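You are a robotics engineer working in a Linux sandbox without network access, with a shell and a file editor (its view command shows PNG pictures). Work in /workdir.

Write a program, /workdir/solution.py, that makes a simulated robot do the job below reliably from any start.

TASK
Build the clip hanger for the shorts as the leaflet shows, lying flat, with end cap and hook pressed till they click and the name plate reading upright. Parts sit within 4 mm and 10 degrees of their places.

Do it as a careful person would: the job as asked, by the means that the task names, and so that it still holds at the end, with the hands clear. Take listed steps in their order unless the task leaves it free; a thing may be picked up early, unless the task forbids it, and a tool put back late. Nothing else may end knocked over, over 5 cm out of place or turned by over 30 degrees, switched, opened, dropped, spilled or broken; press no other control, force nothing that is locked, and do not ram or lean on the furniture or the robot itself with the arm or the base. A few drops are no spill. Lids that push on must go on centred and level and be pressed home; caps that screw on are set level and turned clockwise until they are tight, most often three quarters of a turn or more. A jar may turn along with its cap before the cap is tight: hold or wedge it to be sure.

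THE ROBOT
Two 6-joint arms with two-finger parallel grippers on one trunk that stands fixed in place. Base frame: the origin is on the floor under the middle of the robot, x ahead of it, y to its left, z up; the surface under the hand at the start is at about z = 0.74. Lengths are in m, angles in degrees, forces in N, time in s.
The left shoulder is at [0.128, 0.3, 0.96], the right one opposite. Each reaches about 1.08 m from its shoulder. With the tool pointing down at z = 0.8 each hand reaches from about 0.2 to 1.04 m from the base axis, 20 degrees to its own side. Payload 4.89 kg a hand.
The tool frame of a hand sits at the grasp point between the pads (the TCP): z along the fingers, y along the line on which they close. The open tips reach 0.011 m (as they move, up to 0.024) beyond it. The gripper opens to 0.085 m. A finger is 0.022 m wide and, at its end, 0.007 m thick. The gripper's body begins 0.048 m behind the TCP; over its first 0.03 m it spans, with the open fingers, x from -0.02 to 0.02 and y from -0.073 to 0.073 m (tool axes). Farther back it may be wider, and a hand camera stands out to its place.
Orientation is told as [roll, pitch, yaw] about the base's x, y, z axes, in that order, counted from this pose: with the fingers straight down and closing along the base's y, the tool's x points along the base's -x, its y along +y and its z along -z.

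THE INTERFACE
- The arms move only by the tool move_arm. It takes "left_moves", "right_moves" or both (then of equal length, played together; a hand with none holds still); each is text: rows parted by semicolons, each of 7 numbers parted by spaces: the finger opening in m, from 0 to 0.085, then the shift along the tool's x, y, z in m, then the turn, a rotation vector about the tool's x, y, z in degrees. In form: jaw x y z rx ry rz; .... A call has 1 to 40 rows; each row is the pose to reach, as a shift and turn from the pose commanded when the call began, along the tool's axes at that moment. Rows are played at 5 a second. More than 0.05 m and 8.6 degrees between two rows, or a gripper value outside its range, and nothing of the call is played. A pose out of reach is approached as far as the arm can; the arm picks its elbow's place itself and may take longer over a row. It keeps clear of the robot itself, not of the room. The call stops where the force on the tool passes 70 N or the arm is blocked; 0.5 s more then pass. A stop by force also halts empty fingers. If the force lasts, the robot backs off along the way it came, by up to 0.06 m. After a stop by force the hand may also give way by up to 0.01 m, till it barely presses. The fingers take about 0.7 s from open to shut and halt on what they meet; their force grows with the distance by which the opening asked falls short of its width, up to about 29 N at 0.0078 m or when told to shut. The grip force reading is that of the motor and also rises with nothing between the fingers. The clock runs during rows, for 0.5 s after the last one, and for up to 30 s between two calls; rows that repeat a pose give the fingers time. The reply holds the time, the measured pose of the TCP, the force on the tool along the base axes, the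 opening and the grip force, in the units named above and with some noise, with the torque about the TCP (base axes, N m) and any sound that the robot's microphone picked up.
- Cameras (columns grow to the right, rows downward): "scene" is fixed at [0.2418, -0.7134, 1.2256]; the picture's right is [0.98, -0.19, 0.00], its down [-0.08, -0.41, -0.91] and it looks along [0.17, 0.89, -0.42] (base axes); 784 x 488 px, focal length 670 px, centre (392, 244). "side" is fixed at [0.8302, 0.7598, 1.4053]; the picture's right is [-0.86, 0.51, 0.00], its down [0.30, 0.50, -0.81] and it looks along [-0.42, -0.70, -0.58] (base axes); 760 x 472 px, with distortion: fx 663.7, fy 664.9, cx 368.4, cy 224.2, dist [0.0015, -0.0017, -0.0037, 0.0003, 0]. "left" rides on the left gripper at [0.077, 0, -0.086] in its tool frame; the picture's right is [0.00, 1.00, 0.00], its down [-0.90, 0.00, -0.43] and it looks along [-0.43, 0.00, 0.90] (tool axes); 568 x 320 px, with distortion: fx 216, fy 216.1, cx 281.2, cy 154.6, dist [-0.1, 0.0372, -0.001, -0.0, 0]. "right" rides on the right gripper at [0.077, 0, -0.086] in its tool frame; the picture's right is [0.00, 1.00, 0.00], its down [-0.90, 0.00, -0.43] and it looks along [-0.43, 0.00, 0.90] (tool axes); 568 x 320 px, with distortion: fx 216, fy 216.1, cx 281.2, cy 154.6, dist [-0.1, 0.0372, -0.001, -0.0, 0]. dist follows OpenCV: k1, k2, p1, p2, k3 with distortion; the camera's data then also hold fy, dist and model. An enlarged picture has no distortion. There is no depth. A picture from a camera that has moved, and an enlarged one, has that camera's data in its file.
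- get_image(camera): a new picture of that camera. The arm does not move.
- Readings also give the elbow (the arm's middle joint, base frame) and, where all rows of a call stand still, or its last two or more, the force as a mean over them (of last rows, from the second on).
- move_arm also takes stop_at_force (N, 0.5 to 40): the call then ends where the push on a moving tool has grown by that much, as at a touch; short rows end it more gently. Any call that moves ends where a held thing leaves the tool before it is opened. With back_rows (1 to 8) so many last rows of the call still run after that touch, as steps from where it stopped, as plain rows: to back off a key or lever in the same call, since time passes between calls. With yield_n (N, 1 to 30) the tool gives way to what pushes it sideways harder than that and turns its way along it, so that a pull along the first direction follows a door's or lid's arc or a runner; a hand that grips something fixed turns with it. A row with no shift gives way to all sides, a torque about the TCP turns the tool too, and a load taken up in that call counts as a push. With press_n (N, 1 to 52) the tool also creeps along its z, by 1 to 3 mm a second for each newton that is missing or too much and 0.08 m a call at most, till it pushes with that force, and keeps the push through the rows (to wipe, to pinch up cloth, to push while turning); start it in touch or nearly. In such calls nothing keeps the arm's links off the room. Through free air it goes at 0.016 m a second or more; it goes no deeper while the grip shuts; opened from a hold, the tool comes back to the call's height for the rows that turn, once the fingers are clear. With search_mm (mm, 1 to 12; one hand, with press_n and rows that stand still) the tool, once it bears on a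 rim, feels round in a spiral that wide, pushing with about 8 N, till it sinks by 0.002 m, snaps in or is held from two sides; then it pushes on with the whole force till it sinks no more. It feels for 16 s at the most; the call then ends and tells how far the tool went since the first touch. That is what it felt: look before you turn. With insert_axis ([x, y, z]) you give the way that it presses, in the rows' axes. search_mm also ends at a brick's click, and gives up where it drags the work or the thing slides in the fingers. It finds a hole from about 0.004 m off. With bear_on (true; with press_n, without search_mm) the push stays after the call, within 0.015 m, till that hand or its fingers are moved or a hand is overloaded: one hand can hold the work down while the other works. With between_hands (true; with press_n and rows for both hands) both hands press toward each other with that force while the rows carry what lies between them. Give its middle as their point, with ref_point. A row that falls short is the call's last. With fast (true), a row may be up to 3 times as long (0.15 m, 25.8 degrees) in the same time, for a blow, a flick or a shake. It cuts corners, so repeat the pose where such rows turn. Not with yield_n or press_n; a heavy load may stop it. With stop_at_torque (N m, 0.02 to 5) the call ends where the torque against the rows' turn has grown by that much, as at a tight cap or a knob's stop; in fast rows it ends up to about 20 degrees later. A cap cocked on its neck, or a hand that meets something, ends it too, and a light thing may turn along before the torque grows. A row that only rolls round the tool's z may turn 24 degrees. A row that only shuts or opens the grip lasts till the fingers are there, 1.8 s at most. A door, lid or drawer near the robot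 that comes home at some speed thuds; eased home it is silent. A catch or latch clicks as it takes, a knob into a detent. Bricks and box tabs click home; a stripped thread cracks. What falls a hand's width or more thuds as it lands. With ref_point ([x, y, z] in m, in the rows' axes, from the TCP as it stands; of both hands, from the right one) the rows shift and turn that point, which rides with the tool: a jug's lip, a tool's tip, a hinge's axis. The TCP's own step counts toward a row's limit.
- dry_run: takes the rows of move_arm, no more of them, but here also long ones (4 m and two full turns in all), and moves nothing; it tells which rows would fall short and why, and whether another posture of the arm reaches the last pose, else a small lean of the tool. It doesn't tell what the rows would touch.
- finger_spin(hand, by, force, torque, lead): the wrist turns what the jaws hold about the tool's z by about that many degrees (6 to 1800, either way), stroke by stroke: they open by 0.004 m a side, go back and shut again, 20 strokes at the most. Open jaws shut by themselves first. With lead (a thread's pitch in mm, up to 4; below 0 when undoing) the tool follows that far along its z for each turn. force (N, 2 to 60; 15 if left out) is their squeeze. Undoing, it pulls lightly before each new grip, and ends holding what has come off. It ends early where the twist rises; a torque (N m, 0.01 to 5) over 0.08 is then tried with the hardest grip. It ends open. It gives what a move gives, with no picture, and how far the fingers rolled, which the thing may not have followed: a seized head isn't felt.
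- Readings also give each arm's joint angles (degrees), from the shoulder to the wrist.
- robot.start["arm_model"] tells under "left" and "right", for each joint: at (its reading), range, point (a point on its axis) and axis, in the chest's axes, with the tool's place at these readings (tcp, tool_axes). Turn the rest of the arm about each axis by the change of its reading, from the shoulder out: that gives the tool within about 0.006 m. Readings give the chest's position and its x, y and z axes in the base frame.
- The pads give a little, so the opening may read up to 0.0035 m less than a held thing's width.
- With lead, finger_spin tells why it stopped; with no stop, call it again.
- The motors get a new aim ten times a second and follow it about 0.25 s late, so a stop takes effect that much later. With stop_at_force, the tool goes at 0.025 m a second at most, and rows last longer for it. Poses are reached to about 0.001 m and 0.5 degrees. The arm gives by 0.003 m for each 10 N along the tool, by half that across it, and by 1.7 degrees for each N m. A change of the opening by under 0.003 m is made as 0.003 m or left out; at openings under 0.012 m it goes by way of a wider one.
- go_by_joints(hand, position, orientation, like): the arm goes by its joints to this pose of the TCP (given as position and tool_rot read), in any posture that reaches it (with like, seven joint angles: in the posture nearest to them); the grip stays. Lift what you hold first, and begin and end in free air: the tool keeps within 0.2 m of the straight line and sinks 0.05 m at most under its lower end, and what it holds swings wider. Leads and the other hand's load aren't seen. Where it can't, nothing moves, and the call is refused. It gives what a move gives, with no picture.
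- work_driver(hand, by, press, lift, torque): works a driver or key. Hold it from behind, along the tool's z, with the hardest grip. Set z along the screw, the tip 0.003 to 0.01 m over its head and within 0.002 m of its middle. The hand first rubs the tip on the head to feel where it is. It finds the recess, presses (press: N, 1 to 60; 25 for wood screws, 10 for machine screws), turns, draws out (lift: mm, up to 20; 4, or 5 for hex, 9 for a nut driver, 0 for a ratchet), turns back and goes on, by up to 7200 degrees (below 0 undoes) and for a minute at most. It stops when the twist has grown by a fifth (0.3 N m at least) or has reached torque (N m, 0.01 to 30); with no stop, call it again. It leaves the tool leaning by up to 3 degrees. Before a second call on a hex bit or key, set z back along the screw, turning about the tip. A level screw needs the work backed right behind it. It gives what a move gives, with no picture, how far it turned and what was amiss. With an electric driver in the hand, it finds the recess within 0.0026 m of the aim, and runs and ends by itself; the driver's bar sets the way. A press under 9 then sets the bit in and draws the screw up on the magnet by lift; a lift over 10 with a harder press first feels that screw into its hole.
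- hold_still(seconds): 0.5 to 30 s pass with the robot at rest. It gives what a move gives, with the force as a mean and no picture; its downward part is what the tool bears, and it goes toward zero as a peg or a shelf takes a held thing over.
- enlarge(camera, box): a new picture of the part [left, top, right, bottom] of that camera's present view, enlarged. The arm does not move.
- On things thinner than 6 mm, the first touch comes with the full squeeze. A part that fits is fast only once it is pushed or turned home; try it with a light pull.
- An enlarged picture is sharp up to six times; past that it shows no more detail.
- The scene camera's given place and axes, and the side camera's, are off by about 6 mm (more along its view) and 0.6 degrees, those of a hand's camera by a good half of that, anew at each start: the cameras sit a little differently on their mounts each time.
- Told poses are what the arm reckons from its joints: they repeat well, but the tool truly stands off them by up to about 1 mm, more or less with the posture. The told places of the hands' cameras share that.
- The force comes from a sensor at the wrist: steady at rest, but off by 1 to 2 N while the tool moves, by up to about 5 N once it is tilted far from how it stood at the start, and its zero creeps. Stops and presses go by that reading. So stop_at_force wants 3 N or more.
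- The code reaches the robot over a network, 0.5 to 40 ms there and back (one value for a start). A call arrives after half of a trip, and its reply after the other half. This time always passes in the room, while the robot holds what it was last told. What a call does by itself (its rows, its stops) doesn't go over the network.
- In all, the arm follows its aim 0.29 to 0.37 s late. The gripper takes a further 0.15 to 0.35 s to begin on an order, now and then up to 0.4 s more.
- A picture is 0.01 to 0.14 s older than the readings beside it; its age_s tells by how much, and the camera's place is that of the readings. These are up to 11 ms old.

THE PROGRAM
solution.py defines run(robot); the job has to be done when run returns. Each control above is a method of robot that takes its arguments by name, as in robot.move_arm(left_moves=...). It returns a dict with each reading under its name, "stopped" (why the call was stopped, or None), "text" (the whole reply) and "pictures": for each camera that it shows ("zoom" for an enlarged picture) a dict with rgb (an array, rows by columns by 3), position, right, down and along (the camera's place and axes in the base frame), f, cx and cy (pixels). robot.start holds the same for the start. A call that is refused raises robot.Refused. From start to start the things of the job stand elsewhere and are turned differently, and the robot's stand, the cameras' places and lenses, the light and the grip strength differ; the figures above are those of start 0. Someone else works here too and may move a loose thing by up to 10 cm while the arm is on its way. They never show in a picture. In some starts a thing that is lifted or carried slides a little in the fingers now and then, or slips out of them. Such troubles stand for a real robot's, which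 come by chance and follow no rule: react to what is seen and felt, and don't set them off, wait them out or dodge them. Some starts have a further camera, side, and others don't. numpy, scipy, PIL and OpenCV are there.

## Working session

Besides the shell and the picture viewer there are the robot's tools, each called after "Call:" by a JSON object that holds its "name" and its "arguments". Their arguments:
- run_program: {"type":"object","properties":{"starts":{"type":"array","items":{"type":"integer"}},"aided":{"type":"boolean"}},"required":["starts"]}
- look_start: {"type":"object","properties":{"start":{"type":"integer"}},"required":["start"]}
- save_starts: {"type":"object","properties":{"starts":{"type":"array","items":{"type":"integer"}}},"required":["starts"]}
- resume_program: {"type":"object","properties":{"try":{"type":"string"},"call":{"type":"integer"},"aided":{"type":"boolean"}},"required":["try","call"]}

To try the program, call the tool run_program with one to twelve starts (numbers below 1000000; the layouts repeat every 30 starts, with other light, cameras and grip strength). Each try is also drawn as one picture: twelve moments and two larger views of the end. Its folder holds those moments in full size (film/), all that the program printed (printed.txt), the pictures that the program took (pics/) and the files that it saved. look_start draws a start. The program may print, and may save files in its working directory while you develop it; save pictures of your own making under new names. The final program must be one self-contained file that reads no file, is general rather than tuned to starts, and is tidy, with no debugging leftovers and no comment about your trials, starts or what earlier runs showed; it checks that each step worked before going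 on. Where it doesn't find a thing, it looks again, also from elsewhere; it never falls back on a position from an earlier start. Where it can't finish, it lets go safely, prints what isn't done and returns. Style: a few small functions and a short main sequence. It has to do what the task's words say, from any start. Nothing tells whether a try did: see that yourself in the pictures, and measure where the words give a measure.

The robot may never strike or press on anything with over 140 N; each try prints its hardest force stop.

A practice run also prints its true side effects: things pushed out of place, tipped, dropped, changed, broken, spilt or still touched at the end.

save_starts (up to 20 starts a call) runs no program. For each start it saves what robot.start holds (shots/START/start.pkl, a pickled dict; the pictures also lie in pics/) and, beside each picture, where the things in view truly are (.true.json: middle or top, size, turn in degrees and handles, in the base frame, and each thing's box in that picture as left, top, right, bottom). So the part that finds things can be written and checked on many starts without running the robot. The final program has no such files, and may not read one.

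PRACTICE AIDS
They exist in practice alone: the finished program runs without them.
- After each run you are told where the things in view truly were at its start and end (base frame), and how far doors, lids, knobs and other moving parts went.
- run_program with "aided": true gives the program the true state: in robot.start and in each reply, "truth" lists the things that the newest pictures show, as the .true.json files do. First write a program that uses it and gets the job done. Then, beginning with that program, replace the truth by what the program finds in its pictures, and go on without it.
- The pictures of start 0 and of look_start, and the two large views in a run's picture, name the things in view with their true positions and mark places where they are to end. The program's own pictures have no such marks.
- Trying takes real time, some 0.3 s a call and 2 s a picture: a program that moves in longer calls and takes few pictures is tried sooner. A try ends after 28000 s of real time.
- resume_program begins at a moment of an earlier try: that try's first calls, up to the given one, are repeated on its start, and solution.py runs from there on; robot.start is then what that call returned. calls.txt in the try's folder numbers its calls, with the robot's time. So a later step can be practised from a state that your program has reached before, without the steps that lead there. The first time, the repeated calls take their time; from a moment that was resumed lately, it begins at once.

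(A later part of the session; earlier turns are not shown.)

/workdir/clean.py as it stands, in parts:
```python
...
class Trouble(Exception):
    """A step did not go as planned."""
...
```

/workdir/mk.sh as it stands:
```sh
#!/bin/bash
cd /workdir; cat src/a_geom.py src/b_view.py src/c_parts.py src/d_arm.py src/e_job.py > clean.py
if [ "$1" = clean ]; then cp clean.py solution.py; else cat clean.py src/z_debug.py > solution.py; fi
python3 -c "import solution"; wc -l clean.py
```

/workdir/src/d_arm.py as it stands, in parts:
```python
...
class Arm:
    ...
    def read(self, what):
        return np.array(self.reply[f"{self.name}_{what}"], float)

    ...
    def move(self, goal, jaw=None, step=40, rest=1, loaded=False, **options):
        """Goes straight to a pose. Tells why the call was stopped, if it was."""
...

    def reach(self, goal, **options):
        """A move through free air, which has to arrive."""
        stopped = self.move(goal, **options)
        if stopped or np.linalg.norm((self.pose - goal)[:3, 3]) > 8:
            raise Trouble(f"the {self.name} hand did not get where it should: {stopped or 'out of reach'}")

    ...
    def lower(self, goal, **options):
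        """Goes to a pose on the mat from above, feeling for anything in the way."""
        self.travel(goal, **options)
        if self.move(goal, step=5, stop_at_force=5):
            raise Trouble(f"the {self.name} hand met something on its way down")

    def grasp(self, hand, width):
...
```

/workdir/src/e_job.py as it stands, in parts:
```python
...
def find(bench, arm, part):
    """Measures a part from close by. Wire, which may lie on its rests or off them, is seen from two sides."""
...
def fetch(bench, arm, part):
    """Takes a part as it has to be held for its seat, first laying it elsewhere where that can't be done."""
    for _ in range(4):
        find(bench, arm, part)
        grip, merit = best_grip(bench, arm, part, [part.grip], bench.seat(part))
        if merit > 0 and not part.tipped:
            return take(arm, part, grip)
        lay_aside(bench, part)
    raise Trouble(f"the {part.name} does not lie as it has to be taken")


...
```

```bash
cd /workdir; ls runs | tail -12; cat src/t_tip.py; for d in runs/023*; do echo == $d; cat $d/debug.txt | cut -c1-230 | tail -32; done
```

```text
021_start13
021_start14
021_start15
021_start16
021_start2
021_start7
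021_start8
021_start9
022_start7
023_start15
023_start16
023_start7

def build(bench):
    survey(bench,0)
    for name,n in (("cube",1),("name plate",1),("name plate",1),("name plate",1),("end cap",1)):
        part=bench.named(name)
        arm=bench.nearest(part)[0]
        find(bench,arm,part)
        spot=pose(*free_spot(bench,part),arm.mat[2,3]+part.rise,90)
        if name=="name plate": part.place=pose(*part.place[:3,3],numbers(part.place)[3]%180)
        grip,_=best_grip(bench,arm,part,[pose(yaw=90,pitch=35) if name=="name plate" else pose(pitch=35)],spot)
        hand=spot@take(arm,part,grip)@pose(pitch=-2*numbers(grip)[4])
        arm.lower(pose(z=8)@hand); arm.put_down(hand); bench.settle(part,spot)
        with suppress(Trouble): find(bench,arm,part)
    survey(bench,0)
    for name in ("cube","name plate"):
        part=bench.named(name)
        arm=bench.nearest(part)[0]
        fetch(bench,arm,part); arm.put_down(arm.origin)
    part=bench.named("right clip")
    fetch(bench,bench.right,part); bench.right.put_down(bench.right.origin)
== runs/023_start15
   survey end cap 0.69 [570.2 180.1 -67.6]
   survey cube 0.78 [ 657.8 -310.    89.9]
  find cube (right) pic 17 sc 0.94 ag 1.00 [ 660.1 -309.9  753.5   89.9    0.    -0. ] 1.00 | true [ 660. -310.  754.] yaw -90.0 tilt 90 z [746. 762.] | seat err 
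      t93 right [ 660.1 -309.9  753.5   -0.1  -35.    -0. ] err [ 0.28 -0.3   0.04  0.05 -0.    0.14] F [0.4 0.5 0.8] w 26.4  
      t95 right [ 660.1 -309.9  753.5   -0.1  -35.    -0. ] err [ 0.2  -0.3   0.1   0.05 -0.    0.14] F [0.3 0.2 0.6] w 16.1  
      t102 right [ 725.8 -310.2  761.7  -90.    35.     0. ] err [ 0.26  0.1   0.52 -0.16 -0.1  -0.09] F [-0.8  2.  -2.1] w 16.1  
      t103 right [ 725.8 -310.2  753.2  -90.    35.     0. ] err [-1.38  0.2   2.45 -0.16  0.   -0.09] F [-1.4  2.6 -1. ] w 16.1  stopped in row 4 (right hand): the force on the tool changed by as muc
  find cube (right) pic 19 sc 0.83 ag 1.00 TIPPED [ 725.6 -314.3  753.5   89.9   -0.    -0. ] 1.00 | true [ 726. -315.  754.] yaw 180.0 tilt 180 z [746. 762.] | seat err 
  find name plate (right) pic 21 sc 0.81 ag 0.78 [ 593.  -351.7  751.5  132.3    0.    -0. ] 0.89 | true [ 593. -352.  752.] yaw 132.0 tilt 0 z [746. 758.] | seat err 
      t121 right [ 593.  -351.7  753.4   42.3  -35.     0. ] err [ 0.99  0.02 -0.65 -0.21  0.2  -0.15] F [-0.5  1.9 -0.3] w 54.0  
      t124 right [ 593.  -351.7  753.4   42.3  -35.     0. ] err [ 0.29 -0.15  0.12  0.12  0.1   0.08] F [-0.7  2.3 -0.4] w 43.7  
      t129 right [ 575.9 -349.9  761.6   -0.    35.     0. ] err [ 0.01  0.19  0.35  0.08 -0.2  -0.26] F [-1.2 -0.2 -1.3] w 43.7  
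      t131 right [ 575.9 -349.9  753.1   -0.    35.     0. ] err [-0.96  0.23  1.49 -0.16  0.2   0.31] F [-1.4 -0.6 -0.3] w 43.7  stopped in row 4 (right hand): the force on the tool changed by as muc
  find name plate (right) pic 22 sc 0.80 ag 0.10 TIPPED [ 575.8 -349.4  751.5   89.5   -0.    -0. ] 0.58 | true [ 577. -350.  753.] yaw 90.0 tilt 90 z [746. 761.] | seat err 
  find name plate (right) pic 23 sc 0.80 ag 0.11 TIPPED [ 575.7 -349.4  751.5   89.5   -0.    -0. ] 0.58 | true [ 577. -350.  753.] yaw 90.0 tilt 90 z [746. 761.] | seat err 
      t142 right [ 575.7 -349.4  753.4   -0.5  -35.     0. ] err [ 0.01  0.25 -0.54  0.03  0.1   0.12] F [0.7 0.5 0.7] w 54.4  
      t144 right [ 575.7 -349.4  753.4   -0.5  -35.     0. ] err [ 0.34  0.05 -0.07  0.11 -0.2  -0.12] F [ 0.3 -0.1  0.2] w 43.7  
      t150 right [ 576.  -349.9  761.5   -0.    35.     0. ] err [-0.01 -0.09  0.12  0.16 -0.2  -0.21] F [-0.2  0.1 -0.6] w 43.7  
      t151 right [ 576.  -349.9  753.    -0.    35.     0. ] err [-1.08 -0.41  1.81  0.08 -0.2  -0.26] F [-1.8  0.5 -1.3] w 43.7  stopped in row 4 (right hand): the force on the tool changed by as muc
  find name plate (right) pic 24 sc 0.96 ag 0.14 TIPPED [ 579.4 -350.2  751.5   90.     0.     0. ] 1.00 | true [ 579. -350.  752.] yaw 90.0 tilt 180 z [746. 758.] | seat err 
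  find name plate (right) pic 25 sc 0.96 ag 0.16 TIPPED [ 579.5 -350.   751.5   90.     0.    -0. ] 1.00 | true [ 579. -350.  752.] yaw 90.0 tilt 180 z [746. 758.] | seat err 
      t163 right [ 579.5 -350.   753.4   -0.   -35.     0. ] err [-0.01  0.11  0.27 -0.07 -0.1  -0.05] F [0.7 1.2 0.5] w 54.4  
      t165 right [ 579.5 -350.   753.4   -0.   -35.     0. ] err [-0.09  0.09  0.32  0.01 -0.1  -0.09] F [0.7 0.7 0.8] w 43.7  
      t170 right [ 575.5 -349.9  761.6   -0.    35.     0. ] err [ 0.39 -0.41  0.03 -0.16  0.1   0.21] F [-0.1 -0.4 -1.2] w 43.7  
      t172 right [ 575.5 -349.9  753.1   -0.    35.     0. ] err [-1.47  0.09  2.51 -0.16  0.1   0.21] F [-1.9 -1.   0.2] w 43.7  stopped in row 4 (right hand): the force on the tool changed by as muc
  find name plate (right) pic 26 sc 0.81 ag 0.10 TIPPED [ 575.8 -349.8  751.5   89.5   -0.    -0. ] 0.58 | true [ 577. -350.  753.] yaw 90.0 tilt 90 z [746. 761.] | seat err 
  find end cap (left) pic 27 sc 0.94 ag 0.64 [571.7 179.7 751.5  90.1  -0.   -0. ] 0.77 | true [572. 180. 753.] yaw 90.0 tilt 90 z [746. 759.] | seat err 
      t189 left [571.7 179.7 752.5  90.1  35.   -0. ] err [ 0.27  0.24 -0.07 -0.21  0.1   0.14] F [-0.9  0.2  1.4] w 25.2  
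      t190 left [571.7 179.7 752.5  90.1  35.   -0. ] err [-0.43  0.27  0.69  0.2   0.2  -0.24] F [-1.1 -0.4  3.8] w 12.7  
Stopped: the left hand missed its grip
Not fitted: sleeve, right clip, left clip, rod, end cap, cube, hook, name plate
real 255 moves 76 pics 28
== runs/023_start16
   survey end cap 0.69 [ 322.   180.  -112.5]
   survey cube 0.76 [ 408. -310.   90.]
  find cube (right) pic 17 sc 0.94 ag 1.00 [ 409.8 -309.8  754.2   90.    -0.     0. ] 1.00 | true [ 410. -310.  754.] yaw -90.0 tilt 90 z [746. 762.] | seat err 
      t87 right [ 409.8 -309.8  754.2    0.    35.     0. ] err [-0.17 -0.06 -0.12  0.22  0.1  -0.15] F [-1.1  1.3  0.8] w 25.7  
      t88 right [ 409.8 -309.8  754.2    0.    35.     0. ] err [-0.17  0.06 -0.12 -0.19  0.1   0.13] F [-0.9  1.3  0.8] w 16.1  
      t95 right [ 478.  -308.2  762.2   90.   -35.     0. ] err [ 0.04 -0.27 -0.06  0.25 -0.   -0.03] F [0.3 1.6 0.7] w 16.1  
      t96 right [ 478.  -308.2  753.7   90.   -35.     0. ] err [ 1.22 -0.37  1.8   0.25 -0.   -0.03] F [0.2 1.9 1.1] w 16.1  stopped in row 4 (right hand): the force on the tool changed by as muc
  find cube (right) pic 19 sc 0.84 ag 1.00 TIPPED [ 478.1 -311.5  754.2   90.8    0.    -0. ] 1.00 | true [ 478. -311.  754.] yaw 1.0 tilt 0 z [746. 762.] | seat err 
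  find name plate (right) pic 21 sc 0.78 ag 0.86 [ 550.8 -250.2  752.2   52.8    0.     0. ] 1.00 | true [ 551. -250.  752.] yaw 53.0 tilt 0 z [746. 758.] | seat err 
      t112 right [ 550.8 -250.2  754.   -37.2  -35.     0. ] err [-0.34  0.36  0.22  0.01  0.3   0.11] F [ 0.  -2.4  0.2] w 54.0  
      t114 right [ 550.8 -250.2  754.   -37.2  -35.     0. ] err [ 0.27  0.85 -0.27  0.18 -0.3  -0.08] F [ 0.6 -2.6 -0.7] w 43.7  
      t119 right [ 548.4 -248.   761.9   -0.    35.     0. ] err [-0.07  0.24 -0.38  0.    0.   -0.1 ] F [-0.9  1.5  0.6] w 43.7  
      t121 right [ 548.4 -248.   753.4   -0.    35.     0. ] err [-1.47  0.08  2.66  0.    0.   -0.  ] F [0.1 1.1 1.6] w 43.7  stopped in row 4 (right hand): the force on the tool changed by as muc
  find name plate (right) pic 22 sc 0.80 ag 0.04 TIPPED [ 549.1 -248.1  752.2   89.8    0.    -0. ] 0.58 | true [ 550. -248.  753.] yaw 90.0 tilt 90 z [746. 761.] | seat err 
  find name plate (right) pic 23 sc 0.79 ag 0.03 TIPPED [ 549.  -248.   752.2   89.8    0.    -0. ] 0.58 | true [ 550. -248.  753.] yaw 90.0 tilt 90 z [746. 761.] | seat err 
      t132 right [ 549.  -248.   754.    -0.2  -35.     0. ] err [ 0.05 -0.3  -0.05  0.26  0.3  -0.02] F [ 1.4 -1.4 -0.1] w 54.5  
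      t134 right [ 549.  -248.   754.    -0.2  -35.     0. ] err [ 0.25  0.18  0.11  0.18  0.1  -0.08] F [ 0.6 -2.   0.1] w 43.7  
      t139 right [ 548.2 -248.   762.2   -0.    35.     0. ] err [ 0.25 -0.36 -0.53  0.08 -0.4   0.14] F [-0.8  1.3  0.4] w 43.7  
      t140 right [ 548.2 -248.   753.7   -0.    35.     0. ] err [-1.79 -0.2   1.79 -0.16  0.3  -0.19] F [-0.3  1.2  1.4] w 43.7  stopped in row 4 (right hand): the force on the tool changed by as muc
  find name plate (right) pic 24 sc 0.95 ag 0.10 TIPPED [ 550.6 -247.8  752.2   89.5   -0.     0. ] 1.00 | true [ 550. -248.  752.] yaw 90.0 tilt 180 z [746. 758.] | seat err 
  find name plate (right) pic 25 sc 0.95 ag 0.11 TIPPED [ 550.6 -247.9  752.2   89.6   -0.     0. ] 1.00 | true [ 550. -248.  752.] yaw 90.0 tilt 180 z [746. 758.] | seat err 
      t151 right [ 550.6 -247.9  754.    -0.4  -35.     0. ] err [-0.   -0.42 -0.26 -0.05 -0.1  -0.03] F [ 0.1 -1.9 -0.1] w 54.5  
      t152 right [ 550.6 -247.9  754.    -0.4  -35.     0. ] err [-0.   -0.52 -0.26 -0.05 -0.1  -0.03] F [ 0.2 -1.7  0. ] w 43.7  
      t158 right [ 548.2 -248.   761.8   -0.    35.     0. ] err [0.61 0.3  0.27 0.08 0.   0.04] F [-1.1  1.9  0.4] w 43.7  
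      t159 right [ 548.2 -248.   753.3   -0.    35.     0. ] err [-0.97  0.35  2.71  0.08  0.   -0.06] F [-1.   1.9  1.1] w 43.7  stopped in row 4 (right hand): the force on the tool changed by as muc
  find name plate (right) pic 26 sc 0.79 ag 0.05 TIPPED [ 549.3 -247.4  752.2   90.     0.    -0. ] 0.58 | true [ 551. -247.  753.] yaw 90.0 tilt 90 z [746. 761.] | seat err 
  find end cap (left) pic 27 sc 0.95 ag 0.65 [322.1 179.4 753.3  89.9  -0.    0. ] 0.76 | true [322. 180. 753.] yaw 90.0 tilt 90 z [746. 759.] | seat err 
      t175 left [322.1 179.4 754.3  89.9  35.    0. ] err [-5.33  0.95  7.3  -0.05  0.1   0.13] F [ 1.9 -0.5  0.3] w 25.7  
      t177 left [322.1 179.4 754.3  89.9  35.    0. ] err [-5.34  0.95  7.66 -0.05  0.1   0.13] F [ 1.6 -0.2  1.1] w 0.0  
Stopped: the left hand missed its grip
Not fitted: sleeve, right clip, left clip, rod, end cap, cube, hook, name plate
real 247 moves 76 pics 28
== runs/023_start7
left mount [-0.85, 0.69, 0.06, -0.36, 0.35, -0.13] mat [432.0, 22.0, 745.01, 0.1, 0.0, 0.0]
right mount [-1.7, -0.96, 3.02, 0.26, 0.6, 0.16] mat [432.0, 22.0, 745.63, -0.03, 0.0, 0.0]
survey  t=46/30
   survey frame 0.93 [440.  30.  -0.]
   survey rod 0.90 [262.   12.1  90. ]
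   survey sleeve 0.92 [316.   58.1  90. ]
   survey hook 0.88 [532.1 270.   -0. ]
   survey right clip 0.96 [ 538.1  152.  -135. ]
   survey left clip 0.92 [ 267.9 -267.9   82.5]
   survey name plate 0.67 [ 349.9 -168.    99. ]
   survey end cap 0.67 [322.1 280.   67.5]
   survey cube 0.78 [ 407.9 -210.    90. ]
  find cube (right) pic 17 sc 0.94 ag 1.00 [ 409.6 -210.3  753.6   89.9   -0.    -0. ] 1.00 | true [ 410. -210.  754.] yaw -90.0 tilt 90 z [746. 762.] | seat err 
      t88 right [ 409.6 -210.3  753.6   -0.1   35.     0. ] err [ 0.07  0.24 -0.27  0.06  0.1  -0.14] F [-0.2 -2.5  0.2] w 25.6  
      t90 right [ 409.6 -210.3  753.6   -0.1   35.     0. ] err [ 0.07  0.14 -0.27  0.06  0.1  -0.14] F [-0.3 -2.4  0.3] w 15.9  
      t97 right [ 481.9 -208.1  761.4   90.   -35.     0. ] err [ 0.19 -0.23 -0.04 -0.16 -0.   -0.31] F [-2.5  0.2  0.4] w 15.9  
      t99 right [ 481.9 -208.1  752.9   90.   -35.     0. ] err [ 1.37  0.07  2.68 -0.16 -0.   -0.31] F [-2.1  0.4  1.8] w 15.9  stopped in row 4 (right hand): the force on the tool changed by as muc
  find cube (right) pic 19 sc 0.84 ag 1.00 TIPPED [ 481.9 -212.8  753.6   89.8   -0.    -0. ] 1.00 | true [ 482. -213.  754.] yaw 0.0 tilt 0 z [746. 762.] | seat err 
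  find name plate (right) pic 21 sc 0.79 ag 0.82 [ 351.7 -168.   751.6   94.9   -0.     0. ] 1.00 | true [ 352. -168.  752.] yaw 95.0 tilt 0 z [746. 758.] | seat err 
      t114 right [ 351.7 -168.   753.4    4.9  -35.     0. ] err [-0.19 -0.05 -0.23  0.02 -0.    0.01] F [-0.7  0.8  1.2] w 54.5  
      t117 right [ 351.7 -168.   753.4    4.9  -35.     0. ] err [-0.27 -0.04 -0.18  0.02 -0.    0.01] F [-0.6  0.7  1.2] w 0.0  
Stopped: the right hand missed its grip
Not fitted: sleeve, right clip, left clip, rod, end cap, cube, hook, name plate
real 163 moves 42 pics 22
```

```bash
cd /workdir; python3 - <<'E'
import re
p='src/d_arm.py'; s=open(p).read()
s=s.replace('''    def reach(self, goal, **options):
        """A move through free air, which has to arrive."""
        stopped = self.move(goal, **options)
        if stopped or np.linalg.norm((self.pose - goal)[:3, 3]) > 8:
''','''    def reach(self, goal, slack=8, **options):
        """A move through free air, which has to arrive."""
        stopped = self.move(goal, **options)
        if stopped or np.linalg.norm((self.pose - goal)[:3, 3]) > slack:
''')
s=s.replace('''        if self.move(goal, step=5, stop_at_force=5):
            raise Trouble(f"the {self.name} hand met something on its way down")
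''','''        self.reach(goal, slack=3, step=5, stop_at_force=5)
''')
open(p,'w').write(s)
p='src/e_job.py'; s=open(p).read()
s=s.replace("    for _ in range(4):\n        find(bench, arm, part)","    for _ in range(5):\n        find(bench, arm, part)")
open(p,'w').write(s)
E
./mk.sh
```

```text
851 clean.py
```

Call:
{"name": "run_program", "arguments": {"starts": [7,10,13,15,8,17,18,19,0,3,34,35], "aided": true}}

```text
start 7: the program ran to its end; ended at 761 s after 735 calls; force stops 0; side effects: none; picture: runs/024_start7/film.png
truly, at the start (base frame, m): waistband clip middle [0.54, 0.152, 0.754], turned 136.0 degrees; waistband clip middle [0.269, -0.271, 0.754], turned -5.0 degrees; non-slip sleeve middle [0.317, 0.06, 0.754], turned -177.0 degrees; hanger rod middle [0.262, 0.01, 0.759], turned -180.0 degrees; size cube middle [0.41, -0.21, 0.754], turned -90.0 degrees; name plate middle [0.352, -0.168, 0.752], turned 95.0 degrees; rod end cap middle [0.322, 0.28, 0.753], turned 90.0 degrees; swivel hook middle [0.534, 0.27, 0.756], turned -90.0 degrees; wooden hanger frame middle [0.44, 0.03, 0.754], turned -90.0 degrees; clip hanger leaflet middle [0.767, 0.038, 0.873], turned -90.0 degrees; green project board middle [0.432, 0.03, 0.75], turned -90.0 degrees
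truly, at the end (base frame, m): waistband clip middle [0.54, 0.152, 0.754], turned 136.0 degrees; waistband clip middle [0.341, -0.256, 0.754], turned -17.0 degrees; non-slip sleeve middle [0.4, 0.031, 0.754], turned -175.0 degrees; hanger rod middle [0.262, 0.01, 0.759], turned -180.0 degrees; size cube middle [0.41, -0.21, 0.754], turned -90.0 degrees; name plate middle [0.352, -0.168, 0.752], turned 95.0 degrees; rod end cap middle [0.322, 0.28, 0.753], turned 90.0 degrees; swivel hook middle [0.534, 0.27, 0.756], turned -90.0 degrees
Looking again: the right clip does not lie as it has to be taken
Looking again: the right clip does not lie as it has to be taken
Looking again: the right clip does not lie as it has to be taken
Looking again: the right clip does not lie as it has to be taken
Looking again: the right hand did not get where it should: out of reach
Looking again: the right clip is not where it was
Not fitted: right clip, left clip, rod, end cap, cube, hook, name plate
real 1182 moves 312 pics 92

start 10: the program ran to its end; ended at 490 s after 277 calls; force stops 0; side effects: none; picture: runs/024_start10/film.png
truly, at the start (base frame, m): waistband clip middle [0.374, 0.336, 0.752], turned -35.0 degrees; waistband clip middle [0.469, -0.204, 0.754], turned -94.0 degrees; non-slip sleeve middle [0.367, 0.01, 0.754], turned 177.0 degrees; hanger rod middle [0.312, -0.04, 0.759], turned -180.0 degrees; size cube middle [0.46, -0.26, 0.754], turned -90.0 degrees; name plate middle [0.552, -0.232, 0.752], turned -123.0 degrees; rod end cap middle [0.372, 0.23, 0.753], turned 90.0 degrees; swivel hook middle [0.584, 0.22, 0.756], turned -90.0 degrees; wooden hanger frame middle [0.49, -0.02, 0.754], turned -90.0 degrees; green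 project board middle [0.482, -0.02, 0.75], turned -90.0 degrees; clip hanger leaflet middle [0.823, -0.036, 0.873], turned -89.0 degrees
truly, at the end (base frame, m): waistband clip middle [0.438, 0.1, 0.754], turned -90.0 degrees; waistband clip middle [0.438, -0.144, 0.754], turned -90.0 degrees; non-slip sleeve middle [0.448, -0.022, 0.754], turned -5.0 degrees; hanger rod middle [0.449, -0.025, 0.753], turned -180.0 degrees; size cube middle [0.548, -0.022, 0.754], turned 90.0 degrees; name plate middle [0.511, -0.023, 0.763], turned -90.0 degrees; rod end cap middle [0.449, 0.141, 0.753], turned 0.0 degrees; swivel hook middle [0.58, -0.023, 0.754], turned -90.0 degrees
Looking again: the left hand lost its load
The hanger is built.
real 898 moves 210 pics 55

start 13: the program ran to its end; ended at 479 s after 287 calls; force stops 0; side effects: none; picture: runs/024_start13/film.png
truly, at the start (base frame, m): waistband clip middle [0.436, 0.291, 0.754], turned 58.0 degrees; waistband clip middle [0.644, -0.189, 0.754], turned -21.0 degrees; non-slip sleeve middle [0.367, 0.01, 0.754], turned 175.0 degrees; hanger rod middle [0.312, -0.04, 0.759], turned -180.0 degrees; size cube middle [0.46, -0.26, 0.754], turned -90.0 degrees; name plate middle [0.465, -0.301, 0.752], turned 46.0 degrees; rod end cap middle [0.372, 0.23, 0.753], turned 90.0 degrees; swivel hook middle [0.584, 0.22, 0.756], turned -90.0 degrees; wooden hanger frame middle [0.49, -0.02, 0.754], turned -90.0 degrees; green project board middle [0.482, -0.02, 0.75], turned -90.0 degrees; clip hanger leaflet middle [0.818, -0.034, 0.873], turned -85.0 degrees
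truly, at the end (base frame, m): waistband clip middle [0.438, 0.099, 0.754], turned -90.0 degrees; waistband clip middle [0.437, -0.146, 0.754], turned -90.0 degrees; non-slip sleeve middle [0.447, -0.023, 0.754], turned -8.0 degrees; hanger rod middle [0.448, -0.025, 0.753], turned 180.0 degrees; size cube middle [0.547, -0.023, 0.754], turned 90.0 degrees; name plate middle [0.51, -0.022, 0.763], turned -90.0 degrees; rod end cap middle [0.448, 0.141, 0.753], turned 0.0 degrees; swivel hook middle [0.579, -0.023, 0.754], turned -90.0 degrees
The hanger is built.
real 888 moves 226 pics 50

start 15: the program ran to its end; ended at 911 s after 499 calls; force stops 0; side effects: none; picture: runs/024_start15/film.png
truly, at the start (base frame, m): waistband clip middle [0.777, 0.271, 0.754], turned 175.0 degrees; waistband clip middle [0.666, -0.352, 0.754], turned -76.0 degrees; non-slip sleeve middle [0.567, -0.04, 0.754], turned 180.0 degrees; hanger rod middle [0.512, -0.09, 0.759], turned -180.0 degrees; size cube middle [0.66, -0.31, 0.754], turned -90.0 degrees; name plate middle [0.593, -0.352, 0.752], turned 132.0 degrees; rod end cap middle [0.572, 0.18, 0.753], turned 90.0 degrees; swivel hook middle [0.784, 0.17, 0.756], turned -90.0 degrees; wooden hanger frame middle [0.69, -0.07, 0.754], turned -90.0 degrees; green project board middle [0.682, -0.07, 0.75], turned -90.0 degrees; clip hanger leaflet middle [1.022, -0.073, 0.873], turned -90.0 degrees
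truly, at the end (base frame, m): waistband clip middle [0.64, 0.05, 0.754], turned -89.0 degrees; waistband clip middle [0.639, -0.194, 0.754], turned -91.0 degrees; non-slip sleeve middle [0.65, -0.072, 0.754], turned -164.0 degrees; hanger rod middle [0.65, -0.074, 0.753], turned 180.0 degrees; size cube middle [0.75, -0.071, 0.754], turned -90.0 degrees; name plate middle [0.593, -0.352, 0.752], turned 132.0 degrees; rod end cap middle [0.651, 0.092, 0.753], turned 0.0 degrees; swivel hook middle [0.787, 0.171, 0.756], turned -89.0 degrees
Looking again: the left clip is off its place
Looking again: the left hand did not get where it should: out of reach
Looking again: the cube is off its place
Looking again: the left hand did not get where it should: out of reach
Looking again: the cube is off its place
Looking again: the cube is off its place
Looking again: the left hand did not get where it should: out of reach
Looking again: the cube is off its place
Looking again: the cube is off its place
Looking again: the cube is off its place
Not fitted: cube, hook, name plate
real 1407 moves 344 pics 138

start 8: the program ran to its end; ended at 528 s after 296 calls; force stops 0; side effects: none; picture: runs/024_start8/film.png
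truly, at the start (base frame, m): waistband clip middle [0.321, 0.245, 0.754], turned 78.0 degrees; waistband clip middle [0.518, -0.263, 0.754], turned 106.0 degrees; non-slip sleeve middle [0.367, 0.06, 0.754], turned -179.0 degrees; hanger rod middle [0.312, 0.01, 0.759], turned -180.0 degrees; size cube middle [0.46, -0.21, 0.754], turned -90.0 degrees; name plate middle [0.643, -0.174, 0.752], turned 15.0 degrees; rod end cap middle [0.372, 0.28, 0.753], turned 90.0 degrees; swivel hook middle [0.584, 0.27, 0.756], turned -90.0 degrees; clip hanger leaflet middle [0.813, 0.061, 0.873], turned -89.0 degrees; wooden hanger frame middle [0.49, 0.03, 0.754], turned -90.0 degrees; green project board middle [0.482, 0.03, 0.75], turned -90.0 degrees
truly, at the end (base frame, m): waistband clip middle [0.438, 0.15, 0.754], turned -90.0 degrees; waistband clip middle [0.436, -0.094, 0.754], turned -90.0 degrees; non-slip sleeve middle [0.447, 0.028, 0.754], turned -8.0 degrees; hanger rod middle [0.447, 0.025, 0.753], turned 180.0 degrees; size cube middle [0.546, 0.027, 0.754], turned -90.0 degrees; name plate middle [0.509, 0.027, 0.763], turned -90.0 degrees; rod end cap middle [0.449, 0.191, 0.753], turned 169.0 degrees; swivel hook middle [0.579, 0.026, 0.754], turned -90.0 degrees
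Looking again: the right clip is not where it was
The hanger is built.
real 977 moves 227 pics 57

start 17: the program ran to its end; ended at 710 s after 411 calls; force stops 0; side effects: none; picture: runs/024_start17/film.png
truly, at the start (base frame, m): waistband clip middle [0.348, 0.126, 0.754], turned -42.0 degrees; waistband clip middle [0.564, -0.363, 0.754], turned 138.0 degrees; non-slip sleeve middle [0.367, -0.04, 0.754], turned -179.0 degrees; hanger rod middle [0.312, -0.089, 0.759], turned -180.0 degrees; size cube middle [0.46, -0.31, 0.754], turned -90.0 degrees; name plate middle [0.453, -0.247, 0.752], turned -169.0 degrees; rod end cap middle [0.372, 0.18, 0.753], turned 90.0 degrees; swivel hook middle [0.584, 0.17, 0.756], turned -90.0 degrees; clip hanger leaflet middle [0.802, -0.121, 0.873], turned -90.0 degrees; wooden hanger frame middle [0.49, -0.07, 0.754], turned -90.0 degrees; green project board middle [0.482, -0.07, 0.75], turned -90.0 degrees
truly, at the end (base frame, m): waistband clip middle [0.439, 0.052, 0.754], turned -91.0 degrees; waistband clip middle [0.435, -0.192, 0.754], turned -91.0 degrees; non-slip sleeve middle [0.447, -0.07, 0.754], turned -9.0 degrees; hanger rod middle [0.447, -0.073, 0.753], turned 179.0 degrees; size cube middle [0.546, -0.071, 0.754], turned -91.0 degrees; name plate middle [0.509, -0.072, 0.763], turned -91.0 degrees; rod end cap middle [0.45, 0.093, 0.753], turned 0.0 degrees; swivel hook middle [0.579, -0.073, 0.754], turned -91.0 degrees; blue denim shorts middle [0.516, 0.82, 0.745], its own corners (two of the hem, then the upper outer ends) [[0.754, 1.137, 0.753], [0.754, 0.504, 0.748], [0.275, 0.622, 0.747], [0.276, 1.015, 0.757]], the middle of its top edge [0.275, 0.821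, 0.744], 100% lying open
Looking again: the sleeve is not where it was
Looking again: the part does not go in
Looking again: the sleeve is off its place
The hanger is built.
real 1343 moves 323 pics 75

start 18: the program ran to its end; ended at 508 s after 312 calls; force stops 0; side effects: none; picture: runs/024_start18/film.png
truly, at the start (base frame, m): waistband clip middle [0.634, 0.322, 0.754], turned -82.0 degrees; waistband clip middle [0.528, -0.298, 0.754], turned 139.0 degrees; non-slip sleeve middle [0.367, 0.06, 0.754], turned -179.0 degrees; hanger rod middle [0.312, 0.01, 0.759], turned -180.0 degrees; size cube middle [0.46, -0.21, 0.754], turned -90.0 degrees; name plate middle [0.432, -0.296, 0.752], turned -174.0 degrees; rod end cap middle [0.372, 0.28, 0.753], turned 90.0 degrees; swivel hook middle [0.584, 0.27, 0.756], turned -90.0 degrees; wooden hanger frame middle [0.49, 0.03, 0.754], turned -90.0 degrees; green project board middle [0.482, 0.03, 0.75], turned -90.0 degrees; clip hanger leaflet middle [0.818, -0.011, 0.873], turned -85.0 degrees
truly, at the end (base frame, m): waistband clip middle [0.437, 0.151, 0.754], turned -90.0 degrees; waistband clip middle [0.437, -0.094, 0.754], turned -90.0 degrees; non-slip sleeve middle [0.447, 0.028, 0.754], turned -8.0 degrees; hanger rod middle [0.448, 0.025, 0.753], turned -180.0 degrees; size cube middle [0.547, 0.028, 0.754], turned 90.0 degrees; name plate middle [0.51, 0.028, 0.763], turned -90.0 degrees; rod end cap middle [0.448, 0.191, 0.753], turned 0.0 degrees; swivel hook middle [0.579, 0.028, 0.754], turned -90.0 degrees
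The hanger is built.
real 942 moves 248 pics 52

start 19: the program ran to its end; ended at 528 s after 286 calls; force stops 0; side effects: none; picture: runs/024_start19/film.png
truly, at the start (base frame, m): waistband clip middle [0.664, 0.126, 0.754], turned 175.0 degrees; waistband clip middle [0.59, -0.294, 0.754], turned -68.0 degrees; non-slip sleeve middle [0.367, 0.01, 0.754], turned -176.0 degrees; hanger rod middle [0.312, -0.04, 0.759], turned -180.0 degrees; size cube middle [0.46, -0.26, 0.754], turned -90.0 degrees; name plate middle [0.428, -0.317, 0.752], turned -47.0 degrees; rod end cap middle [0.372, 0.23, 0.753], turned 90.0 degrees; swivel hook middle [0.584, 0.22, 0.756], turned -90.0 degrees; clip hanger leaflet middle [0.819, 0.023, 0.873], turned -93.0 degrees; wooden hanger frame middle [0.49, -0.02, 0.754], turned -90.0 degrees; green project board middle [0.482, -0.02, 0.75], turned -90.0 degrees
truly, at the end (base frame, m): waistband clip middle [0.438, 0.099, 0.754], turned -90.0 degrees; waistband clip middle [0.438, -0.145, 0.754], turned -90.0 degrees; non-slip sleeve middle [0.448, -0.023, 0.754], turned -2.0 degrees; hanger rod middle [0.449, -0.026, 0.753], turned -180.0 degrees; size cube middle [0.548, -0.023, 0.754], turned 90.0 degrees; name plate middle [0.51, -0.023, 0.763], turned -90.0 degrees; rod end cap middle [0.449, 0.14, 0.753], turned 0.0 degrees; swivel hook middle [0.58, -0.024, 0.754], turned -90.0 degrees
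Looking again: the left hand missed its grip
The hanger is built.
real 910 moves 218 pics 56

start 0: the program ran to its end; ended at 523 s after 304 calls; force stops 0; side effects: none; picture: runs/024_start0/film.png
truly, at the start (base frame, m): waistband clip middle [0.373, 0.288, 0.754], turned -163.0 degrees; waistband clip middle [0.226, -0.075, 0.754], turned 176.0 degrees; non-slip sleeve middle [0.317, 0.11, 0.754], turned 178.0 degrees; hanger rod middle [0.262, 0.06, 0.759], turned -180.0 degrees; size cube middle [0.41, -0.16, 0.754], turned -90.0 degrees; name plate middle [0.577, -0.215, 0.752], turned 149.0 degrees; rod end cap middle [0.322, 0.33, 0.753], turned 90.0 degrees; swivel hook middle [0.534, 0.32, 0.756], turned -90.0 degrees; wooden hanger frame middle [0.44, 0.08, 0.754], turned -90.0 degrees; clip hanger leaflet middle [0.771, 0.079, 0.873], turned -87.0 degrees; green project board middle [0.432, 0.08, 0.75], turned -90.0 degrees
truly, at the end (base frame, m): waistband clip middle [0.387, 0.2, 0.754], turned -90.0 degrees; waistband clip middle [0.388, -0.044, 0.754], turned -90.0 degrees; non-slip sleeve middle [0.398, 0.078, 0.754], turned -8.0 degrees; hanger rod middle [0.398, 0.076, 0.753], turned -180.0 degrees; size cube middle [0.497, 0.078, 0.754], turned 90.0 degrees; name plate middle [0.46, 0.079, 0.763], turned -90.0 degrees; rod end cap middle [0.398, 0.242, 0.753], turned 0.0 degrees; swivel hook middle [0.53, 0.078, 0.754], turned -90.0 degrees
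Looking again: the right clip is off its place
The hanger is built.
real 968 moves 237 pics 56

start 3: the program ran to its end; ended at 439 s after 259 calls; force stops 0; side effects: none; picture: runs/024_start3/film.png
truly, at the start (base frame, m): waistband clip middle [0.65, 0.167, 0.754], turned -15.0 degrees; waistband clip middle [0.513, -0.199, 0.754], turned -33.0 degrees; non-slip sleeve middle [0.367, 0.06, 0.754], turned -176.0 degrees; hanger rod middle [0.312, 0.01, 0.759], turned -180.0 degrees; size cube middle [0.46, -0.21, 0.754], turned -90.0 degrees; name plate middle [0.507, -0.305, 0.752], turned 16.0 degrees; rod end cap middle [0.372, 0.28, 0.753], turned 90.0 degrees; swivel hook middle [0.584, 0.27, 0.756], turned -90.0 degrees; clip hanger leaflet middle [0.825, 0.029, 0.873], turned -94.0 degrees; wooden hanger frame middle [0.49, 0.03, 0.754], turned -90.0 degrees; green project board middle [0.482, 0.03, 0.75], turned -90.0 degrees
truly, at the end (base frame, m): waistband clip middle [0.438, 0.15, 0.754], turned -90.0 degrees; waistband clip middle [0.438, -0.094, 0.754], turned -90.0 degrees; non-slip sleeve middle [0.448, 0.028, 0.754], turned -28.0 degrees; hanger rod middle [0.448, 0.026, 0.753], turned -180.0 degrees; size cube middle [0.547, 0.028, 0.754], turned -90.0 degrees; name plate middle [0.509, 0.029, 0.763], turned -90.0 degrees; rod end cap middle [0.448, 0.192, 0.753], turned 180.0 degrees; swivel hook middle [0.58, 0.028, 0.754], turned -90.0 degrees
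The hanger is built.
real 790 moves 200 pics 49

start 34: the program ran to its end; ended at 484 s after 264 calls; force stops 0; side effects: none; picture: runs/024_start34/film.png
truly, at the start (base frame, m): waistband clip middle [0.643, 0.261, 0.754], turned 151.0 degrees; waistband clip middle [0.733, -0.199, 0.754], turned -50.0 degrees; non-slip sleeve middle [0.467, -0.04, 0.754], turned 171.0 degrees; hanger rod middle [0.412, -0.089, 0.759], turned -180.0 degrees; size cube middle [0.56, -0.31, 0.754], turned -90.0 degrees; name plate middle [0.693, -0.342, 0.752], turned -120.0 degrees; rod end cap middle [0.472, 0.18, 0.753], turned 90.0 degrees; swivel hook middle [0.684, 0.17, 0.756], turned -90.0 degrees; wooden hanger frame middle [0.59, -0.07, 0.754], turned -90.0 degrees; green project board middle [0.582, -0.07, 0.75], turned -90.0 degrees; clip hanger leaflet middle [0.918, -0.065, 0.873], turned -94.0 degrees
truly, at the end (base frame, m): waistband clip middle [0.538, 0.051, 0.754], turned -90.0 degrees; waistband clip middle [0.536, -0.193, 0.754], turned -90.0 degrees; non-slip sleeve middle [0.547, -0.071, 0.754], turned -9.0 degrees; hanger rod middle [0.548, -0.074, 0.753], turned 180.0 degrees; size cube middle [0.647, -0.071, 0.754], turned -90.0 degrees; name plate middle [0.609, -0.071, 0.763], turned -91.0 degrees; rod end cap middle [0.549, 0.092, 0.753], turned 138.0 degrees; swivel hook middle [0.679, -0.072, 0.754], turned -90.0 degrees
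Looking again: the cube is not where it was
The hanger is built.
real 844 moves 200 pics 54

start 35: the program ran to its end; ended at 509 s after 280 calls; force stops 0; side effects: none; picture: runs/024_start35/film.png
truly, at the start (base frame, m): waistband clip middle [0.599, 0.293, 0.754], turned 57.0 degrees; waistband clip middle [0.524, -0.229, 0.754], turned -53.0 degrees; non-slip sleeve middle [0.317, 0.01, 0.754], turned 172.0 degrees; hanger rod middle [0.262, -0.04, 0.759], turned -180.0 degrees; size cube middle [0.41, -0.26, 0.754], turned -90.0 degrees; name plate middle [0.602, -0.178, 0.752], turned -139.0 degrees; rod end cap middle [0.322, 0.23, 0.753], turned 90.0 degrees; swivel hook middle [0.534, 0.22, 0.756], turned -90.0 degrees; wooden hanger frame middle [0.44, -0.02, 0.754], turned -90.0 degrees; clip hanger leaflet middle [0.766, -0.021, 0.873], turned -91.0 degrees; green project board middle [0.432, -0.02, 0.75], turned -90.0 degrees
truly, at the end (base frame, m): waistband clip middle [0.389, 0.1, 0.754], turned -90.0 degrees; waistband clip middle [0.387, -0.145, 0.754], turned -90.0 degrees; non-slip sleeve middle [0.398, -0.023, 0.754], turned -13.0 degrees; hanger rod middle [0.398, -0.024, 0.753], turned 180.0 degrees; size cube middle [0.497, -0.022, 0.754], turned -90.0 degrees; name plate middle [0.46, -0.022, 0.763], turned -90.0 degrees; rod end cap middle [0.4, 0.142, 0.753], turned 0.0 degrees; swivel hook middle [0.53, -0.022, 0.754], turned -90.0 degrees
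Looking again: the right hand lost its load
Looking again: the right hand lost its load
The hanger is built.
real 888 moves 208 pics 59
```

```bash
cd /workdir; cut -c1-220 runs/024_start7/debug.txt | sed -n 1,75p
```

```text
left mount [-0.81, 0.68, -0.49, -0.27, 0.34, -0.22] mat [432.0, 22.0, 745.56, 0.01, 0.0, 0.0]
right mount [-1.83, -1.31, 2.28, 0.27, 0.65, -0.05] mat [432.0, 22.0, 746.29, -0.01, 0.0, 0.0]
survey  t=46/30
   survey frame 0.94 [442.  30.  -0.]
   survey rod 0.90 [262.  12.  90.]
   survey sleeve 0.93 [316.  58.  90.]
   survey hook 0.87 [532. 270.  -0.]
   survey right clip 0.96 [ 538.  152. -135.]
   survey left clip 0.94 [ 268.  -268.    82.5]
   survey name plate 0.67 [ 350. -168.   99.]
   survey end cap 0.67 [322.  280.   67.5]
   survey cube 0.78 [ 408. -210.   90.]
set_in sleeve t=66/60
  find frame (right) pic 17 sc 0.89 ag 1.00 [439.7  29.3 754.3  -0.   -0.   -0. ] 0.97 | true [440.  30. 754.] yaw -90.0 tilt 90 z [746. 762.] | seat err 
  find sleeve (right) pic 18 sc 0.93 ag 1.00 [316.6  59.2 754.3  90.   -0.    0. ] 0.98 | true [317.  60. 754.] yaw -177.0 tilt 90 z [746. 762.] | seat err 
      t90 right [316.6  59.2 749.3  90.   -0.    0. ] err [-0.43 -0.2   0.01  0.29  0.1  -0.  ] F [-0.7 -0.8  1.1] w 25.6  
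      t92 right [316.6  59.2 749.3  90.   -0.    0. ] err [ 0.12  0.2   0.11  0.29  0.   -0.  ] F [-0.1 -0.4  0.7] w 15.2  
      t98 right [399.7  29.5 756.4  90.    0.   -0. ] err [-0.6  -0.04 -0.5  -0.2   0.1   0.  ] F [-0.4 -1.   0. ] w 15.2  
      t99 right [399.7  29.5 748.9  90.    0.   -0. ] err [ 0.35  0.06  0.2  -0.2  -0.    0.  ] F [ 1.  -0.6  0.8] w 15.2  
  find sleeve (right) pic 19 sc 0.94 ag 1.00 [399.4  30.5 754.3  89.7  -0.   -0. ] 1.00 | true [400.  31. 754.] yaw -175.0 tilt 90 z [746. 762.] | seat err [ 1.2  0.2 -0.3]
set_in right clip t=106/60
  find frame (right) pic 20 sc 0.88 ag 1.00 [439.5  29.5 754.3   0.   -0.   -0. ] 0.95 | true [440.  30. 754.] yaw -90.0 tilt 90 z [746. 762.] | seat err 
  find right clip (right) pic 21 sc 0.97 ag 0.79 [ 268.9 -271.2  754.3   85.1   -0.    -0. ] 0.98 | true [ 269. -271.  754.] yaw -5.0 tilt 0 z [746. 762.] | seat err 
lay_aside right clip t=112/60
  find right clip (right) pic 22 sc 0.97 ag 0.81 [ 268.8 -271.   754.3   85.1    0.     0. ] 0.98 | true [ 269. -271.  754.] yaw -5.0 tilt 0 z [746. 762.] | seat err 
  find right clip (left) pic 23 sc 0.97 ag 0.94 [ 269.3 -270.5  753.6   85.1   -0.    -0. ] 0.97 | true [ 269. -271.  754.] yaw -5.0 tilt 0 z [746. 762.] | seat err 
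      t130 left [ 267.9 -287.9  748.6  -94.9    0.     0. ] err [-0.22 -1.01 -0.56  0.03  0.3  -0.1 ] F [-0.5 -0.5  0.3] w 31.6  
      t132 left [ 267.9 -287.9  748.6  -94.9    0.     0. ] err [-0.69 -0.24 -0.46  0.03  0.3  -0.1 ] F [-0.3 -0.3  0.3] w 22.0  
      t136 left [ 272.  -284.7  756.1  -90.     0.     0. ] err [ 0.25  0.41 -0.   -0.2  -0.1   0.2 ] F [ 0.2 -0.6  0. ] w 22.0  
      t137 left [ 272.  -284.7  747.6  -90.     0.     0. ] err [-0.45 -0.16  0.8  -0.2  -0.1  -0.2 ] F [ 0.1 -0.9  1.3] w 22.0  
  find right clip (right) pic 24 sc 0.97 ag 0.80 [ 271.7 -267.5  754.3   89.3    0.     0. ] 0.97 | true [ 272. -267.  754.] yaw -1.0 tilt 0 z [746. 762.] | seat err 
lay_aside right clip t=148/145
  find right clip (right) pic 25 sc 0.97 ag 0.80 [ 271.6 -267.5  754.3   89.3    0.    -0. ] 0.97 | true [ 272. -267.  754.] yaw -1.0 tilt 0 z [746. 762.] | seat err 
      t157 right [ 271.8 -250.1  749.3   89.3    0.    -0. ] err [ 0.86 -0.6   0.11 -0.32 -0.2  -0.2 ] F [-0.4 -0.9 -0.1] w 31.6  
      t159 right [ 271.8 -250.1  749.3   89.3    0.    -0. ] err [ 0.86 -0.6   0.11  0.18 -0.2  -0.2 ] F [ 0.2 -0.9  0.3] w 22.0  
      t162 right [ 272.  -249.7  757.4   90.     0.     0. ] err [ 0.43 -0.49  0.3   0.    0.    0.1 ] F [-0.1 -0.6  0.5] w 22.0  
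      t164 right [ 272.  -249.7  748.9   90.     0.     0. ] err [0.03 0.31 0.7  0.   0.   0.1 ] F [0.3 0.4 0.6] w 22.0  
  find right clip (right) pic 26 sc 0.97 ag 0.80 [ 271.9 -267.9  754.3   89.6    0.    -0. ] 0.97 | true [ 272. -268.  754.] yaw 0.0 tilt 0 z [746. 762.] | seat err 
lay_aside right clip t=170/145
  find right clip (right) pic 27 sc 0.97 ag 0.80 [ 271.8 -267.9  754.3   89.6    0.    -0. ] 0.98 | true [ 272. -268.  754.] yaw 0.0 tilt 0 z [746. 762.] | seat err 
      t179 right [ 271.9 -250.5  749.3   89.6    0.    -0. ] err [ 0.47  0.09  1.31 -0.1  -0.1   0.1 ] F [ 0.1 -0.8  0.8] w 32.4  
      t181 right [ 271.9 -250.5  749.3   89.6    0.    -0. ] err [ 0.47  0.09  1.31 -0.1  -0.1   0.1 ] F [ 0.4 -0.9  0.5] w 22.0  
      t185 right [ 272.  -250.1  758.6   90.     0.     0. ] err [ 0.06 -0.09  0.3   0.   -0.1   0.1 ] F [-0.3 -0.2  0.2] w 22.0  
      t186 right [ 272.  -250.1  750.1   90.     0.     0. ] err [-0.04 -0.09  0.7   0.   -0.1   0.1 ] F [0.6 0.  0.3] w 22.0  stopped in row 4 (right hand): the force on the tool changed by as muc
  find right clip (right) pic 28 sc 0.98 ag 0.79 [ 272.3 -267.8  754.3   90.2    0.    -0. ] 0.97 | true [ 273. -268.  754.] yaw 0.0 tilt 0 z [746. 762.] | seat err 
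lay_aside right clip t=193/145
  find right clip (right) pic 29 sc 0.97 ag 0.79 [ 272.3 -267.8  754.3   90.2    0.    -0. ] 0.97 | true [ 273. -268.  754.] yaw 0.0 tilt 0 z [746. 762.] | seat err 
      t202 right [ 272.2 -250.4  749.3   90.2    0.    -0. ] err [-0.06  0.29  0.41 -0.13  0.1  -0.1 ] F [ 0.6 -0.3  1.1] w 31.6  
      t203 right [ 272.2 -250.4  749.3   90.2    0.    -0. ] err [-0.06  0.29  0.31 -0.13  0.1  -0.1 ] F [ 0.3 -0.2  1.1] w 22.0  
      t207 right [ 272.  -250.6  757.6   90.     0.     0. ] err [-0.4   0.33  0.1   0.1   0.1  -0.1 ] F [ 0.4 -0.6  0.5] w 22.0  
      t208 right [ 272.  -250.6  749.1   90.     0.     0. ] err [ 0.2   0.03  1.    0.1   0.1  -0.1 ] F [-0.5 -1.  -0.3] w 22.0  
  find right clip (right) pic 30 sc 0.98 ag 0.80 [ 272.6 -267.8  754.3   90.1    0.    -0. ] 0.97 | true [ 273. -268.  754.] yaw 0.0 tilt 0 z [746. 762.] | seat err 
lay_aside right clip t=215/145
  find right clip (right) pic 31 sc 0.97 ag 0.80 [ 272.6 -267.8  754.3   90.     0.    -0. ] 0.97 | true [ 273. -268.  754.] yaw 0.0 tilt 0 z [746. 762.] | seat err 
      t224 right [ 272.6 -250.4  749.3   90.     0.    -0. ] err [ 0.38 -0.27  0.11 -0.24  0.1   0.1 ] F [-0.3  0.2  0.3] w 32.4  
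      t226 right [ 272.6 -250.4  749.3   90.     0.    -0. ] err [ 0.38 -0.17  0.11 -0.24  0.1   0.1 ] F [0.  0.  0.1] w 22.0  
      t230 right [ 272.  -250.2  757.4   90.     0.     0. ] err [-0.31 -0.15  0.4   0.3  -0.2  -0.3 ] F [ 0.1 -0.5  1.2] w 22.0  
      t231 right [ 272.  -250.2  748.9   90.     0.     0. ] err [-0.21 -0.55  2.2   0.3  -0.2  -0.3 ] F [-0.5  0.   1.3] w 22.0  
Looking again: the right clip does not lie as it has to be taken
survey  t=237/145
   survey frame 0.85 [442.   26.   -1.5]
   survey rod 0.89 [262.  12.  90.]
   survey hook 0.86 [532. 270.  -0.]
   survey right clip 0.97 [ 272. -266.   90.]
   survey left clip 0.95 [ 540.  152. -135.]
   survey name plate 0.68 [ 350. -168.   99.]
   survey end cap 0.72 [322.  280.   67.5]
   survey cube 0.78 [ 406. -210.   90.]
set_in right clip t=250/245
  find frame (right) pic 36 sc 0.88 ag 1.00 [439.8  29.7 754.3   0.1  -0.   -0. ] 0.93 | true [440.  30. 754.] yaw -90.0 tilt 90 z [746. 762.] | seat err 
  find right clip (right) pic 37 sc 0.97 ag 0.78 [ 272.4 -267.8  754.3   90.7    0.    -0. ] 0.97 | true [ 273. -268.  754.] yaw 1.0 tilt 0 z [746. 762.] | seat err 
lay_aside right clip t=267/245
  find right clip (right) pic 38 sc 0.97 ag 0.80 [ 272.6 -267.9  754.3   90.7    0.    -0. ] 0.98 | true [ 273. -268.  754.] yaw 1.0 tilt 0 z [746. 762.] | seat err 
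      t276 right [ 272.4 -250.5  749.3   90.7    0.    -0. ] err [-0.17  0.29  0.61 -0.14 -0.1  -0.1 ] F [ 0.8 -0.9  0.9] w 31.6  
      t277 right [ 272.4 -250.5  749.3   90.7    0.    -0. ] err [-0.25  0.51  0.31  0.16  0.1   0.2 ] F [-1.4 -0.5  8.7] w 22.0  
```

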